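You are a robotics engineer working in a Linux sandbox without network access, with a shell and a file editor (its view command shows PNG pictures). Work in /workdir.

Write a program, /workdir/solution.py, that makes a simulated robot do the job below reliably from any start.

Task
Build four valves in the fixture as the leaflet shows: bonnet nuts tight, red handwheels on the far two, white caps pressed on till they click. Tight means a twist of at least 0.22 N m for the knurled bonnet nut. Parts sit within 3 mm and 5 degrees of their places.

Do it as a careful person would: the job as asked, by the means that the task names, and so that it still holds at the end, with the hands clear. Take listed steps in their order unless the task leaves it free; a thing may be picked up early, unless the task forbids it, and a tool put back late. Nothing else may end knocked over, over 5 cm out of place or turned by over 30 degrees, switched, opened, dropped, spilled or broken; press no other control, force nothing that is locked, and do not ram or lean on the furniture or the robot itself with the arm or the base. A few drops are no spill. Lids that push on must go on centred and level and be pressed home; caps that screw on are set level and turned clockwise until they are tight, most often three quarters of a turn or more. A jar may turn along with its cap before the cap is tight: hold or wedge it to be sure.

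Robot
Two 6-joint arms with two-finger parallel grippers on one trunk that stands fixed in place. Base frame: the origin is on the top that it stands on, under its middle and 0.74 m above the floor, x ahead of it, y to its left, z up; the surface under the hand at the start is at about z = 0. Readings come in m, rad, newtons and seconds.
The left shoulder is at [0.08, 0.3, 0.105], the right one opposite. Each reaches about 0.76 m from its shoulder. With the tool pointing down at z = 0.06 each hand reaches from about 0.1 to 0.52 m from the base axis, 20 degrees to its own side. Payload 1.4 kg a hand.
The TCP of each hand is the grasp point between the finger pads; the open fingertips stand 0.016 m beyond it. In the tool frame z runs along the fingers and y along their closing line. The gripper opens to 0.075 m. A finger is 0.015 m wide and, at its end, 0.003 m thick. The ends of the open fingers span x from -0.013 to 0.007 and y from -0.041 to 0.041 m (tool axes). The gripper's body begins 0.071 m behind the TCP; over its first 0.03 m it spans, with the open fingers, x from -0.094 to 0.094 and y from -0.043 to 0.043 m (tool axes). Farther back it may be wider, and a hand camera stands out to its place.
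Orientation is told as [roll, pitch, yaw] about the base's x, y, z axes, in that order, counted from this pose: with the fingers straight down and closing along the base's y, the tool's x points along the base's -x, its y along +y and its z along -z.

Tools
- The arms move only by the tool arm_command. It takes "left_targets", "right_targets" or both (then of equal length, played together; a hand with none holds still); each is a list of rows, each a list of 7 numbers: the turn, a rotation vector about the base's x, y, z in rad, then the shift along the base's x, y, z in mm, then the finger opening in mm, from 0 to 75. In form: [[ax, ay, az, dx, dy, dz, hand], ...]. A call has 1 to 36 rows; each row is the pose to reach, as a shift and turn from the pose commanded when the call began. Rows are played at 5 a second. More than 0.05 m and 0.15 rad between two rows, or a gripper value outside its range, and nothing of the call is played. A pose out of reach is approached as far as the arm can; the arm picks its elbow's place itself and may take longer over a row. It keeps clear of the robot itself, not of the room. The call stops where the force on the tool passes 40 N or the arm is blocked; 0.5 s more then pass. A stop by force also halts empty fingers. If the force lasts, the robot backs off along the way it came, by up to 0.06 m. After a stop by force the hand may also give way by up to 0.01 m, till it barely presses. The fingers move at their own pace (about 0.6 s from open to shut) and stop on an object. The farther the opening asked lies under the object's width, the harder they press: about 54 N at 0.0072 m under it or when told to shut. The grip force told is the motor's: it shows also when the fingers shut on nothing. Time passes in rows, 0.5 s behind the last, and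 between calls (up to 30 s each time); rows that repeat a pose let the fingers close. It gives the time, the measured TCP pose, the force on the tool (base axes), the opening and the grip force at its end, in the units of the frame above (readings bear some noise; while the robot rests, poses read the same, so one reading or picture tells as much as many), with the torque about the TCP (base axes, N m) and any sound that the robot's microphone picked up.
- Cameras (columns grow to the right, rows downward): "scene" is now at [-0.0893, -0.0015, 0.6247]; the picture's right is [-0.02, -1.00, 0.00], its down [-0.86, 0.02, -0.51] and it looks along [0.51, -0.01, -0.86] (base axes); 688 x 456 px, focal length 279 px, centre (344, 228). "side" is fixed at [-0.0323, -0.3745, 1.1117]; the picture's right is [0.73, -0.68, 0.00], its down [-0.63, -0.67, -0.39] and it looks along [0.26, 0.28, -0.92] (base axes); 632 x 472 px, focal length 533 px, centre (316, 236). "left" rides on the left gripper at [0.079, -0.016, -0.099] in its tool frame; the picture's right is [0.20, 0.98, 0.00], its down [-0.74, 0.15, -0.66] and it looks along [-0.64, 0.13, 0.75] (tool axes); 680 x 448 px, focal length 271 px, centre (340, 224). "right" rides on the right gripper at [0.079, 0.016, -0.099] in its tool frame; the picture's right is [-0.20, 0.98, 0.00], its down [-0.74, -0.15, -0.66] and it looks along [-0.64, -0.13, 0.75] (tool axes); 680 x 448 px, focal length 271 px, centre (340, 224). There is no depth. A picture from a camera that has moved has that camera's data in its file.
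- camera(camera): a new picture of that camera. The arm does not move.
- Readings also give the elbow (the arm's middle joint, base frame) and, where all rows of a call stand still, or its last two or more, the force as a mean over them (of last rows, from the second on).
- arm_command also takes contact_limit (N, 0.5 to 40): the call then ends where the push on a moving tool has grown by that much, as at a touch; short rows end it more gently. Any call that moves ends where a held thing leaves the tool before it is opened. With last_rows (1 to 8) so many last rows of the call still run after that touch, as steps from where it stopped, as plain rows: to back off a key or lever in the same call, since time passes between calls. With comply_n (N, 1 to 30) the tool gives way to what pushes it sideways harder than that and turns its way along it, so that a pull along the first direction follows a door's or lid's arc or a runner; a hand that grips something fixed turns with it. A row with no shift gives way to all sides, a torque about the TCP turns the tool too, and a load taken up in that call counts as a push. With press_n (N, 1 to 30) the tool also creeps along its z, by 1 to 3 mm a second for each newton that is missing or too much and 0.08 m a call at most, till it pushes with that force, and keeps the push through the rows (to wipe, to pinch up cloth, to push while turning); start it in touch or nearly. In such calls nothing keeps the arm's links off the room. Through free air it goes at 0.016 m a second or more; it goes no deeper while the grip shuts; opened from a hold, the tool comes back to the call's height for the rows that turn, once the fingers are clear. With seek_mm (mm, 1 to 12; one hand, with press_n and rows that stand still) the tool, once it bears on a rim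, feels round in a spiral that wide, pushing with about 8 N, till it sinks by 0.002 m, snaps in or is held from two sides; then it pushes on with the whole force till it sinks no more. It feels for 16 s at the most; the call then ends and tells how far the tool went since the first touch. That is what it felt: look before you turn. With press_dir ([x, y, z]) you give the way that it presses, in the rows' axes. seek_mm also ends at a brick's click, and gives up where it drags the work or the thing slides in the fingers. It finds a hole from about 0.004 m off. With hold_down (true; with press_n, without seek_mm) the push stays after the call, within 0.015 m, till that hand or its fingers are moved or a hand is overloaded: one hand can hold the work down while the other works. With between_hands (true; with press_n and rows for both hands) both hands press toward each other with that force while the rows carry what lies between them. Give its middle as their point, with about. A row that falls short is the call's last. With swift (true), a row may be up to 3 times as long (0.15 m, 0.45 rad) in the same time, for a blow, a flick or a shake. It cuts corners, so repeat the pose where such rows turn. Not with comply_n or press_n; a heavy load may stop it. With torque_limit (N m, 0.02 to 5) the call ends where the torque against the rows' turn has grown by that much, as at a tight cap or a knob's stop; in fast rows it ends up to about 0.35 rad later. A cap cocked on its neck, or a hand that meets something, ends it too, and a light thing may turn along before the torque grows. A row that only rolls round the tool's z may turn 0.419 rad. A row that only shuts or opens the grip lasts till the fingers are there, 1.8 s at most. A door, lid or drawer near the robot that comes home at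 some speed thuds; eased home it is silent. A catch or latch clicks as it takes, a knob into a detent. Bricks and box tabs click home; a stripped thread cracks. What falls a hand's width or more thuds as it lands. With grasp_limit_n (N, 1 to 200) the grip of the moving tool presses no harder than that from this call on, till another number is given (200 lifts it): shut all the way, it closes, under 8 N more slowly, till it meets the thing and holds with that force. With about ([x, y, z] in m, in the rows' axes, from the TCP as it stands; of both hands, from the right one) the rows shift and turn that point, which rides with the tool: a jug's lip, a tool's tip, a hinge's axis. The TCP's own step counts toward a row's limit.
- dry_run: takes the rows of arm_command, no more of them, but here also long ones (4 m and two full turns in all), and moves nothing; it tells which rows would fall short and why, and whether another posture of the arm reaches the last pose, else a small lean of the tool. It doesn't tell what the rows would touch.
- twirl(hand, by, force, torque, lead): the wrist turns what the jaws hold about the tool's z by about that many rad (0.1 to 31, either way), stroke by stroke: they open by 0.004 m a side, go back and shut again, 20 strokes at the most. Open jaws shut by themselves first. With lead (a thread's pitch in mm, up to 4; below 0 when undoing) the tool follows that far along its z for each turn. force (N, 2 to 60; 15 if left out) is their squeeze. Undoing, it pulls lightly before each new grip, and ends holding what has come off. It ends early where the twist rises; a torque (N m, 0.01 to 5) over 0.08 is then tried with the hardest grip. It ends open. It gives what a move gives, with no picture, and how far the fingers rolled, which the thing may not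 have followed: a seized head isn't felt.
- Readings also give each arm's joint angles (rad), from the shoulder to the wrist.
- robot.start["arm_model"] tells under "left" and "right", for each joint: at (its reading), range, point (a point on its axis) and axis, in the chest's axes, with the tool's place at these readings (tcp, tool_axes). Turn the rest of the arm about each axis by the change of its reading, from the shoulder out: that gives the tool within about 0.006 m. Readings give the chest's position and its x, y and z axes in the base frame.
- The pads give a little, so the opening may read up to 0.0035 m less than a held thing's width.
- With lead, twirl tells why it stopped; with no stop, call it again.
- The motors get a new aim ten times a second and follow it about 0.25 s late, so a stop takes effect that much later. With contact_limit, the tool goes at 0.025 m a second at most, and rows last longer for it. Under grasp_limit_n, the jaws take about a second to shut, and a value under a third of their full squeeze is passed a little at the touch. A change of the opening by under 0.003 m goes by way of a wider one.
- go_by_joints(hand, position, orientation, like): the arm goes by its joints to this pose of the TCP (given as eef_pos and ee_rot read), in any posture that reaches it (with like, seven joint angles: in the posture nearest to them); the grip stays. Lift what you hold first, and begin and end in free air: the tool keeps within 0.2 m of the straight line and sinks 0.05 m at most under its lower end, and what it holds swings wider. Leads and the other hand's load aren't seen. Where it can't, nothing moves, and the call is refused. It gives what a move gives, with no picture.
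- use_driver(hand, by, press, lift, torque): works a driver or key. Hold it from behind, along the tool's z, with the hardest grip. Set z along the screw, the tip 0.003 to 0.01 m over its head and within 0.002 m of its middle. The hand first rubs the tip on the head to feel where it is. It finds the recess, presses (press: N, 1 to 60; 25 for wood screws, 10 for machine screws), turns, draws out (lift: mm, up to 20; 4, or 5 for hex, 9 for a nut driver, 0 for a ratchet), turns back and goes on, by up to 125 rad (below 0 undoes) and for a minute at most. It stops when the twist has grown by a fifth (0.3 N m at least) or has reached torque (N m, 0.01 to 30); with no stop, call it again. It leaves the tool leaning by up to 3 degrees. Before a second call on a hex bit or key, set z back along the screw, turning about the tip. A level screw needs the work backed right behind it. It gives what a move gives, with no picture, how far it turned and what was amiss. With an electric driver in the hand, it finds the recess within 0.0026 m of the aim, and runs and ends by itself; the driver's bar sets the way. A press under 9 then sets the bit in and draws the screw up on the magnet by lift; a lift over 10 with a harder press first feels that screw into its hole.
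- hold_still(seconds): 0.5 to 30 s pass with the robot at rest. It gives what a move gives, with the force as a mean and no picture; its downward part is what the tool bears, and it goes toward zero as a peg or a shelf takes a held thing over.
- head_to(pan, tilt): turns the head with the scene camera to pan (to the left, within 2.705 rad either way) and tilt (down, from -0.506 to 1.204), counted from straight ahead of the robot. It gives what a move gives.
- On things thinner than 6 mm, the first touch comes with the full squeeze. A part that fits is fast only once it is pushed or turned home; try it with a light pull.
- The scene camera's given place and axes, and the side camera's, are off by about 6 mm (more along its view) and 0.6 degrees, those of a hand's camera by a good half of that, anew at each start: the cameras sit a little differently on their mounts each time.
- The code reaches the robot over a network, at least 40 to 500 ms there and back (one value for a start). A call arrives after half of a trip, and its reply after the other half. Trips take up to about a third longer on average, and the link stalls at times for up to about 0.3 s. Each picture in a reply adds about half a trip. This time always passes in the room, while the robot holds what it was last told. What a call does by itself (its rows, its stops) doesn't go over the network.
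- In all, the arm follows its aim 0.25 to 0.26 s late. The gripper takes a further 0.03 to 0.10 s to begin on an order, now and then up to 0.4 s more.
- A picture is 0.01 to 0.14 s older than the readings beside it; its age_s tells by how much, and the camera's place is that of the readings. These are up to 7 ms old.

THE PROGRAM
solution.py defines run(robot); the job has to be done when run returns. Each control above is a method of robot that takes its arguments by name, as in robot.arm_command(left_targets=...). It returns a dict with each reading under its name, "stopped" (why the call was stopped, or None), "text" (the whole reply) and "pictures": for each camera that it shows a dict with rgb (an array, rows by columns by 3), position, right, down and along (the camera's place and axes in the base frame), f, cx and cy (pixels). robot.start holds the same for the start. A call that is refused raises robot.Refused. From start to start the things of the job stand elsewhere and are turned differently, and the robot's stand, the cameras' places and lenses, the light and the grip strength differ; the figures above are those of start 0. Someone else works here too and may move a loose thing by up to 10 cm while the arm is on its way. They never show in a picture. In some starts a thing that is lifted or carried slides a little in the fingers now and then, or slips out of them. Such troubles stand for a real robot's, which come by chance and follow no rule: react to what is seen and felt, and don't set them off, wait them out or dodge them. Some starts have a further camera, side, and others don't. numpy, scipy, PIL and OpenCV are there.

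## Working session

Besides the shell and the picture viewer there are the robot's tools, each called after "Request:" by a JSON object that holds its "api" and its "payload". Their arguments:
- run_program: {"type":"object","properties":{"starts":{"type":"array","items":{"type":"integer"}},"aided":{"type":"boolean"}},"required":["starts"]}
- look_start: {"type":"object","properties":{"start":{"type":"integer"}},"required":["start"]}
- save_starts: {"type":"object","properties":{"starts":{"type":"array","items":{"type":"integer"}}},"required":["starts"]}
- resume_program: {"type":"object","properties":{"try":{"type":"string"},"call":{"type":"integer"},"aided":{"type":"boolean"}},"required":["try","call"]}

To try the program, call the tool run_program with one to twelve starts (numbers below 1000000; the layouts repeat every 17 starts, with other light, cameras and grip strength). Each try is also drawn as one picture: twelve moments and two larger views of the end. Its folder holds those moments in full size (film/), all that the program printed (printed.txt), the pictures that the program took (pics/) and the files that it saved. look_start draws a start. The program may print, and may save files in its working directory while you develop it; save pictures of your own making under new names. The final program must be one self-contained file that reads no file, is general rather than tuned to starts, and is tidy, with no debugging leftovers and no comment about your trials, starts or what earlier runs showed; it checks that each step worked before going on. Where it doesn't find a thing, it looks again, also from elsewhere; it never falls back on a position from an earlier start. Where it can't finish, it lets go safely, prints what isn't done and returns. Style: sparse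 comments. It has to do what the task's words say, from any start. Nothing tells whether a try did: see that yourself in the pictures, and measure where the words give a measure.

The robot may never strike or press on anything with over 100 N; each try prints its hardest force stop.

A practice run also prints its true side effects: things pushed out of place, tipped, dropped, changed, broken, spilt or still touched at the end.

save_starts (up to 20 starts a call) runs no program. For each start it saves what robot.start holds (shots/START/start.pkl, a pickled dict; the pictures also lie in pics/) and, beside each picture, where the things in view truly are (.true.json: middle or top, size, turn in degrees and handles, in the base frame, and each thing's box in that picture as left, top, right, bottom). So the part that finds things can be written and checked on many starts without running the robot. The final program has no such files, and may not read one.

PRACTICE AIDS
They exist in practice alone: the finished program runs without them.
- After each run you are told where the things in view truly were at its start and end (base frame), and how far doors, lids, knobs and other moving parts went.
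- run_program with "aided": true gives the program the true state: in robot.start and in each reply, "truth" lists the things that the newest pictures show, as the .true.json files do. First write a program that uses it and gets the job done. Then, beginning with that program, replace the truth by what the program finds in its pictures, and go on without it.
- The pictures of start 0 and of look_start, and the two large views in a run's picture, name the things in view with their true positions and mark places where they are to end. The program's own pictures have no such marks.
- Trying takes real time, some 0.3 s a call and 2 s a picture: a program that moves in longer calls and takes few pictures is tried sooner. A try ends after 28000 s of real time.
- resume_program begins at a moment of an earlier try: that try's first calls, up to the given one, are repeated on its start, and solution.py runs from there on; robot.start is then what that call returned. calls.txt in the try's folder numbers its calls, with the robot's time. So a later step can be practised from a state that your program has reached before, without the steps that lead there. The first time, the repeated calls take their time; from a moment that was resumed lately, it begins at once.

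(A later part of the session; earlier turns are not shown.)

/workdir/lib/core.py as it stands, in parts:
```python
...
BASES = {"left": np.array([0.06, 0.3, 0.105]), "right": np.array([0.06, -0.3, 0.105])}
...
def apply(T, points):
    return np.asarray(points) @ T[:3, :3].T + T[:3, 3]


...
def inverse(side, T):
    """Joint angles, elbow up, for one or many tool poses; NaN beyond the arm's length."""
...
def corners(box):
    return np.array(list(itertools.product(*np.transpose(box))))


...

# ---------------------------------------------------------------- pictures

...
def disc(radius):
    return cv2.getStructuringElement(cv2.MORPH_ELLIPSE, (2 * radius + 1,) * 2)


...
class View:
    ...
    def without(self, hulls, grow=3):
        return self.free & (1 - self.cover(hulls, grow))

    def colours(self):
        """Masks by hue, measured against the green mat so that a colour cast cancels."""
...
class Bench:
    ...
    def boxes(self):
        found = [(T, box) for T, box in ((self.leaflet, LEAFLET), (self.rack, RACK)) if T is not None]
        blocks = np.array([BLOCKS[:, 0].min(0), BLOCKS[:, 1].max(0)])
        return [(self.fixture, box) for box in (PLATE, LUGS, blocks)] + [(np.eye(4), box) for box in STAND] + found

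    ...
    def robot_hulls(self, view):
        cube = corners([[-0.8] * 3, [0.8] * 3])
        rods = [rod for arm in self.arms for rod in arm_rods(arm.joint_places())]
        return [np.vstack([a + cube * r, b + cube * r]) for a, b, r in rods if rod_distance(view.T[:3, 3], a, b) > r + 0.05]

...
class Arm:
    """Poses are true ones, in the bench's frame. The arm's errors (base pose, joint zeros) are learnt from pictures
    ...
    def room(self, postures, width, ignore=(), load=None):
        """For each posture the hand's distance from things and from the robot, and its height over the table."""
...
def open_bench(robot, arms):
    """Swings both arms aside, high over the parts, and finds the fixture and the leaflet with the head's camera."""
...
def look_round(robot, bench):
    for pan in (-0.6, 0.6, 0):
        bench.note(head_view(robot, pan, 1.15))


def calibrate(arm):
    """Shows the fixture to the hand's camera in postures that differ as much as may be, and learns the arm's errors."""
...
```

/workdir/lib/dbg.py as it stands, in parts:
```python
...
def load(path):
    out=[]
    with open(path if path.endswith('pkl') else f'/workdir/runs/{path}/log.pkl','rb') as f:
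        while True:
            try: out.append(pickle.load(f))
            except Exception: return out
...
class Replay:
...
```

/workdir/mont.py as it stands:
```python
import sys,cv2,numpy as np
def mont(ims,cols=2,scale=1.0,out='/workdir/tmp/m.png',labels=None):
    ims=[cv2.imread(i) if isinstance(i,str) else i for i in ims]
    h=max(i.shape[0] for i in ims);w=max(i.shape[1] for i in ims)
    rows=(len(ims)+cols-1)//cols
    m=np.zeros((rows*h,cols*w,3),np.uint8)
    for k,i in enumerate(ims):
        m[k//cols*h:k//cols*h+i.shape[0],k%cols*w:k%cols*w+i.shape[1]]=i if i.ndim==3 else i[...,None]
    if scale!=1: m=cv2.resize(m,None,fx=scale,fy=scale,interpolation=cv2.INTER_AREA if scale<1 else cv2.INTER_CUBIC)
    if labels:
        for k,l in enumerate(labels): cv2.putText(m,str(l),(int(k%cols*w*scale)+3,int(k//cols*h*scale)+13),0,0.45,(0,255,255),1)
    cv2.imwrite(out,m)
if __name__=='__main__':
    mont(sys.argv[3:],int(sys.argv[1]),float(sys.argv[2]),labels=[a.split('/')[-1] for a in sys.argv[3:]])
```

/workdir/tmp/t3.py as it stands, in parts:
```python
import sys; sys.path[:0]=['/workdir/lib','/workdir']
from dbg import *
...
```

View /workdir/tmp/m.png

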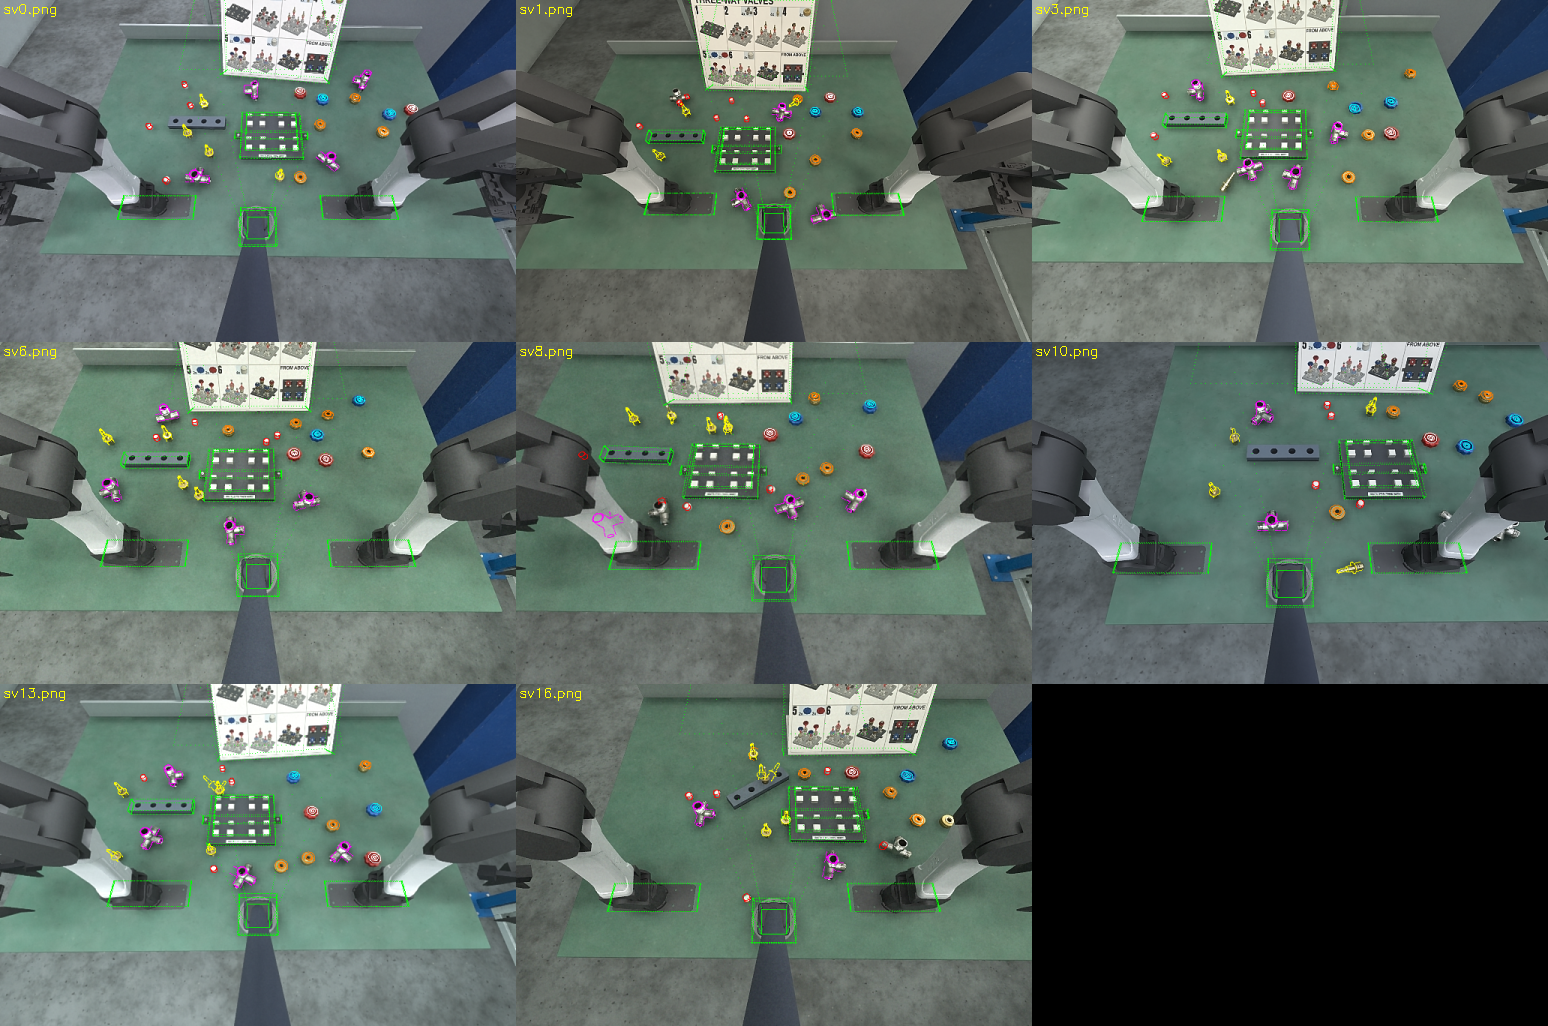

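```bash
cd /workdir && cat > tmp/t4.py <<'EOF'
import sys; sys.path[:0]=['/workdir/lib','/workdir']
from dbg import *
from core import *
from mont import mont
ims=[]
for st in (0,10,16,13):
    L=load(f'006_start{st}'); r=Replay(L)
    arms=[Arm(r,s) for s in BASES]; b=open_bench(r,arms); b.rack=None
    view=View(L[r.n][2]['pictures']['scene']); masks=view.colours()
    clear = view.without([apply(T, corners(box)) for T, box in b.boxes()] + b.robot_hulls(view))
    clear &= 1 - cv2.morphologyEx(1 - masks["mat"], cv2.MORPH_OPEN, disc(20))
    ims.append((clear * (1+masks["slate"] + masks["grey"] - masks["white"])*80)[140:400,100:600])
    if st==10:
        look_round(r,b)
        import core
        orig=Arm.travel
        def tr(self,goal,opening=None):
            try: return orig(self,goal,opening)
            except Trouble:
                s=inverse(self.side,self.aim); print(s,goal); print(self.room(np.linspace(s,goal,12),0.01)); raise
        Arm.travel=tr
        try: calibrate(arms[0])
        except Exception as e: print(repr(e))
mont(ims,2,1)
EOF
python3 tmp/t4.py; python3 - <<'EOF'
import pickle,numpy as np
np.set_printoptions(precision=1,suppress=True,linewidth=170)
rec=np.array(pickle.load(open('/workdir/runs/006_start8/rec.pkl','rb')))
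c,m=rec[:,0]*1000,rec[:,1]*1000
for k in range(1,28): print(c[k]-c[k-1],m[k]-m[k-1],c[k]-m[k])
EOF
```

```text
[ 0.3814  0.0017 -0.0054 -0.256  -0.2707 -1.2767] [-1.9808  0.6773 -0.7552 -0.1759  0.1319  0.6748]
(array([ 0.058 ,  0.058 ,  0.058 ,  0.058 ,  0.058 ,  0.058 ,  0.058 ,  0.058 ,  0.0355, -0.0335, -0.0083,  0.058 ]), array([0.1795, 0.1793, 0.178 , 0.1757, 0.1723, 0.1676, 0.1618, 0.1549, 0.147 , 0.1382, 0.1288, 0.1188]))
Trouble('no clear way')
[ 1.  -1.1  6.4  1.5 -7.5  5.1] [-1.2 -0.5  0.6 -0.1 -0.7  1.2] [-1.4  3.8  2.  -0.4 -0.8  6.1]
[ 10.2   7.8  -8.6 -18.1  -6.9  -0.7] [  6.6  13.2  -7.  -13.3  -5.4   2.3] [ 2.2 -1.5  0.3 -5.2 -2.3  3.1]
[-21.4  -3.4 -11.9  -6.1  -4.   -5.5] [-15.4  -3.   -9.5 -10.6  -4.7  -0.6] [-3.8 -2.  -2.  -0.8 -1.6 -1.8]
[ 5.8  7.5  2.2 24.8 -4.7  5.2] [ 1.9  2.5 -0.9 19.4 -2.1  1.1] [ 0.1  3.1  1.1  4.6 -4.2  2.2]
[  8.3  -2.   -4.5 -13.4  -0.6   2.1] [ 5.1  0.8 -0.5 -8.2 -0.2  2.8] [ 3.4  0.3 -2.8 -0.6 -4.7  1.5]
[-9.1 -3.9  2.5 10.4  8.9  3.4] [-1.2 -3.8 -0.5 10.4  1.4  2.1] [-4.5  0.3  0.2 -0.6  2.9  2.8]
[ -4.   -2.3  11.3  21.1 -13.9  18.8] [-6.6 -2.7 16.6 11.1 -4.6 19.4] [-1.8  0.7 -5.1  9.5 -6.4  2.2]
[13.   5.6  3.3 -9.4 27.6 20.4] [ 9.5  4.1 -2.5  2.3 15.3 17.1] [ 1.7  2.1  0.7 -2.3  5.9  5.4]
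[0. 0. 0. 0. 0. 0.] [-0.4 -2.1  2.1 -2.   0.2  0.4] [ 2.1  4.3 -1.4 -0.3  5.7  5. ]
[ 13.4   8.5   3.4 -19.6   0.2  -3. ] [ 14.7   6.1   4.7 -22.7   0.6  -0.8] [ 0.8  6.6 -2.7  2.8  5.3  2.9]
[-14.7  -1.    3.3  12.  -16.4 -20.7] [ -9.6   0.5   0.7   9.2  -7.  -16. ] [-4.2  5.2 -0.2  5.5 -4.1 -1.9]
[ -4.2 -13.3  15.5  -7.7   8.9  -9.9] [-5.6 -1.8 15.2 -4.3  4.  -8.1] [-2.8 -6.3  0.2  2.1  0.9 -3.6]
[ 13.   10.    0.6 -29.7   2.8   5.8] [  6.7   1.7  -0.3 -22.2   5.2   2.1] [ 3.5  2.   1.1 -5.4 -1.6  0.1]
[ 5.1 -8.  12.3 -9.9 -7.9  7.9] [  6.9  -2.4  13.8 -18.6  -6.3   2. ] [ 1.8 -3.6 -0.4  3.3 -3.2  5.9]
[ -3.8  14.9  -7.1   2.2  -1.9 -22.5] [ -0.4   7.1  -3.1   2.7  -3.6 -15.2] [-1.6  4.2 -4.3  2.8 -1.5 -1.4]
[-13.5   0.2  -1.4  28.6  -6.7  22.1] [-11.7   1.3  -3.7  26.5  -2.   13.5] [-3.4  3.1 -2.   4.9 -6.2  7.2]
[ -2.2   7.7 -11.2  -6.9   9.    7.3] [ -2.8  12.7 -13.6  -0.9   2.    9.6] [-2.7 -1.9  0.4 -1.2  0.8  4.9]
[0. 0. 0. 0. 0. 0.] [-0.3  0.1 -0.5  0.4  0.1  0.3] [-2.5 -2.   0.9 -1.6  0.8  4.6]
[  2.  -11.5 -17.5 -14.5  10.3   4.9] [  0.1  -6.9 -11.  -14.8   4.7   4.5] [-0.6 -6.5 -5.5 -1.3  6.4  5. ]
[ -1.1 -12.5   9.   -9.2  -9.3  -1.5] [  1.9 -10.5   0.1  -3.7  -2.    0.9] [-3.6 -8.5  3.4 -6.8 -0.9  2.7]
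[-17.5   2.3  -7.8  12.6   2.   -7. ] [-16.5   0.6  -1.5   1.    2.9  -0.5] [-4.7 -6.8 -2.9  4.7 -1.8 -3.8]
[10.4 -7.4 14.2 18.  14.3  8.3] [  4.1 -10.9   9.5  16.   10.   -0.9] [ 1.7 -3.4  1.8  6.8  2.5  5.3]
[  8.5   7.2  -2.8 -16.6  -3.  -20.9] [  9.5   1.4   1.6 -12.3  -1.5  -8.4] [ 0.7  2.5 -2.6  2.5  1.1 -7.2]
[-11.3   0.7  -8.5  -6.9 -14.9  -1.1] [ -6.2   1.3  -6.4  -2.6 -11.3 -10.5] [-4.3  1.9 -4.8 -1.8 -2.6  2.2]
[ 5.8  9.1 -0.9 23.8 23.  11.5] [ 2.1  6.7 -2.5 17.7 16.1 12.8] [-0.6  4.3 -3.1  4.3  4.3  1. ]
[-17.4   6.1   2.9   9.2   2.8  -2.1] [-18.7   6.2  -1.2   6.5   8.6   0.8] [ 0.6  4.2  0.9  7.1 -1.4 -1.9]
[0. 0. 0. 0. 0. 0.] [ 0.7  0.  -0.1 -0.1 -2.1 -0.7] [-0.1  4.2  1.   7.1  0.7 -1.2]
```

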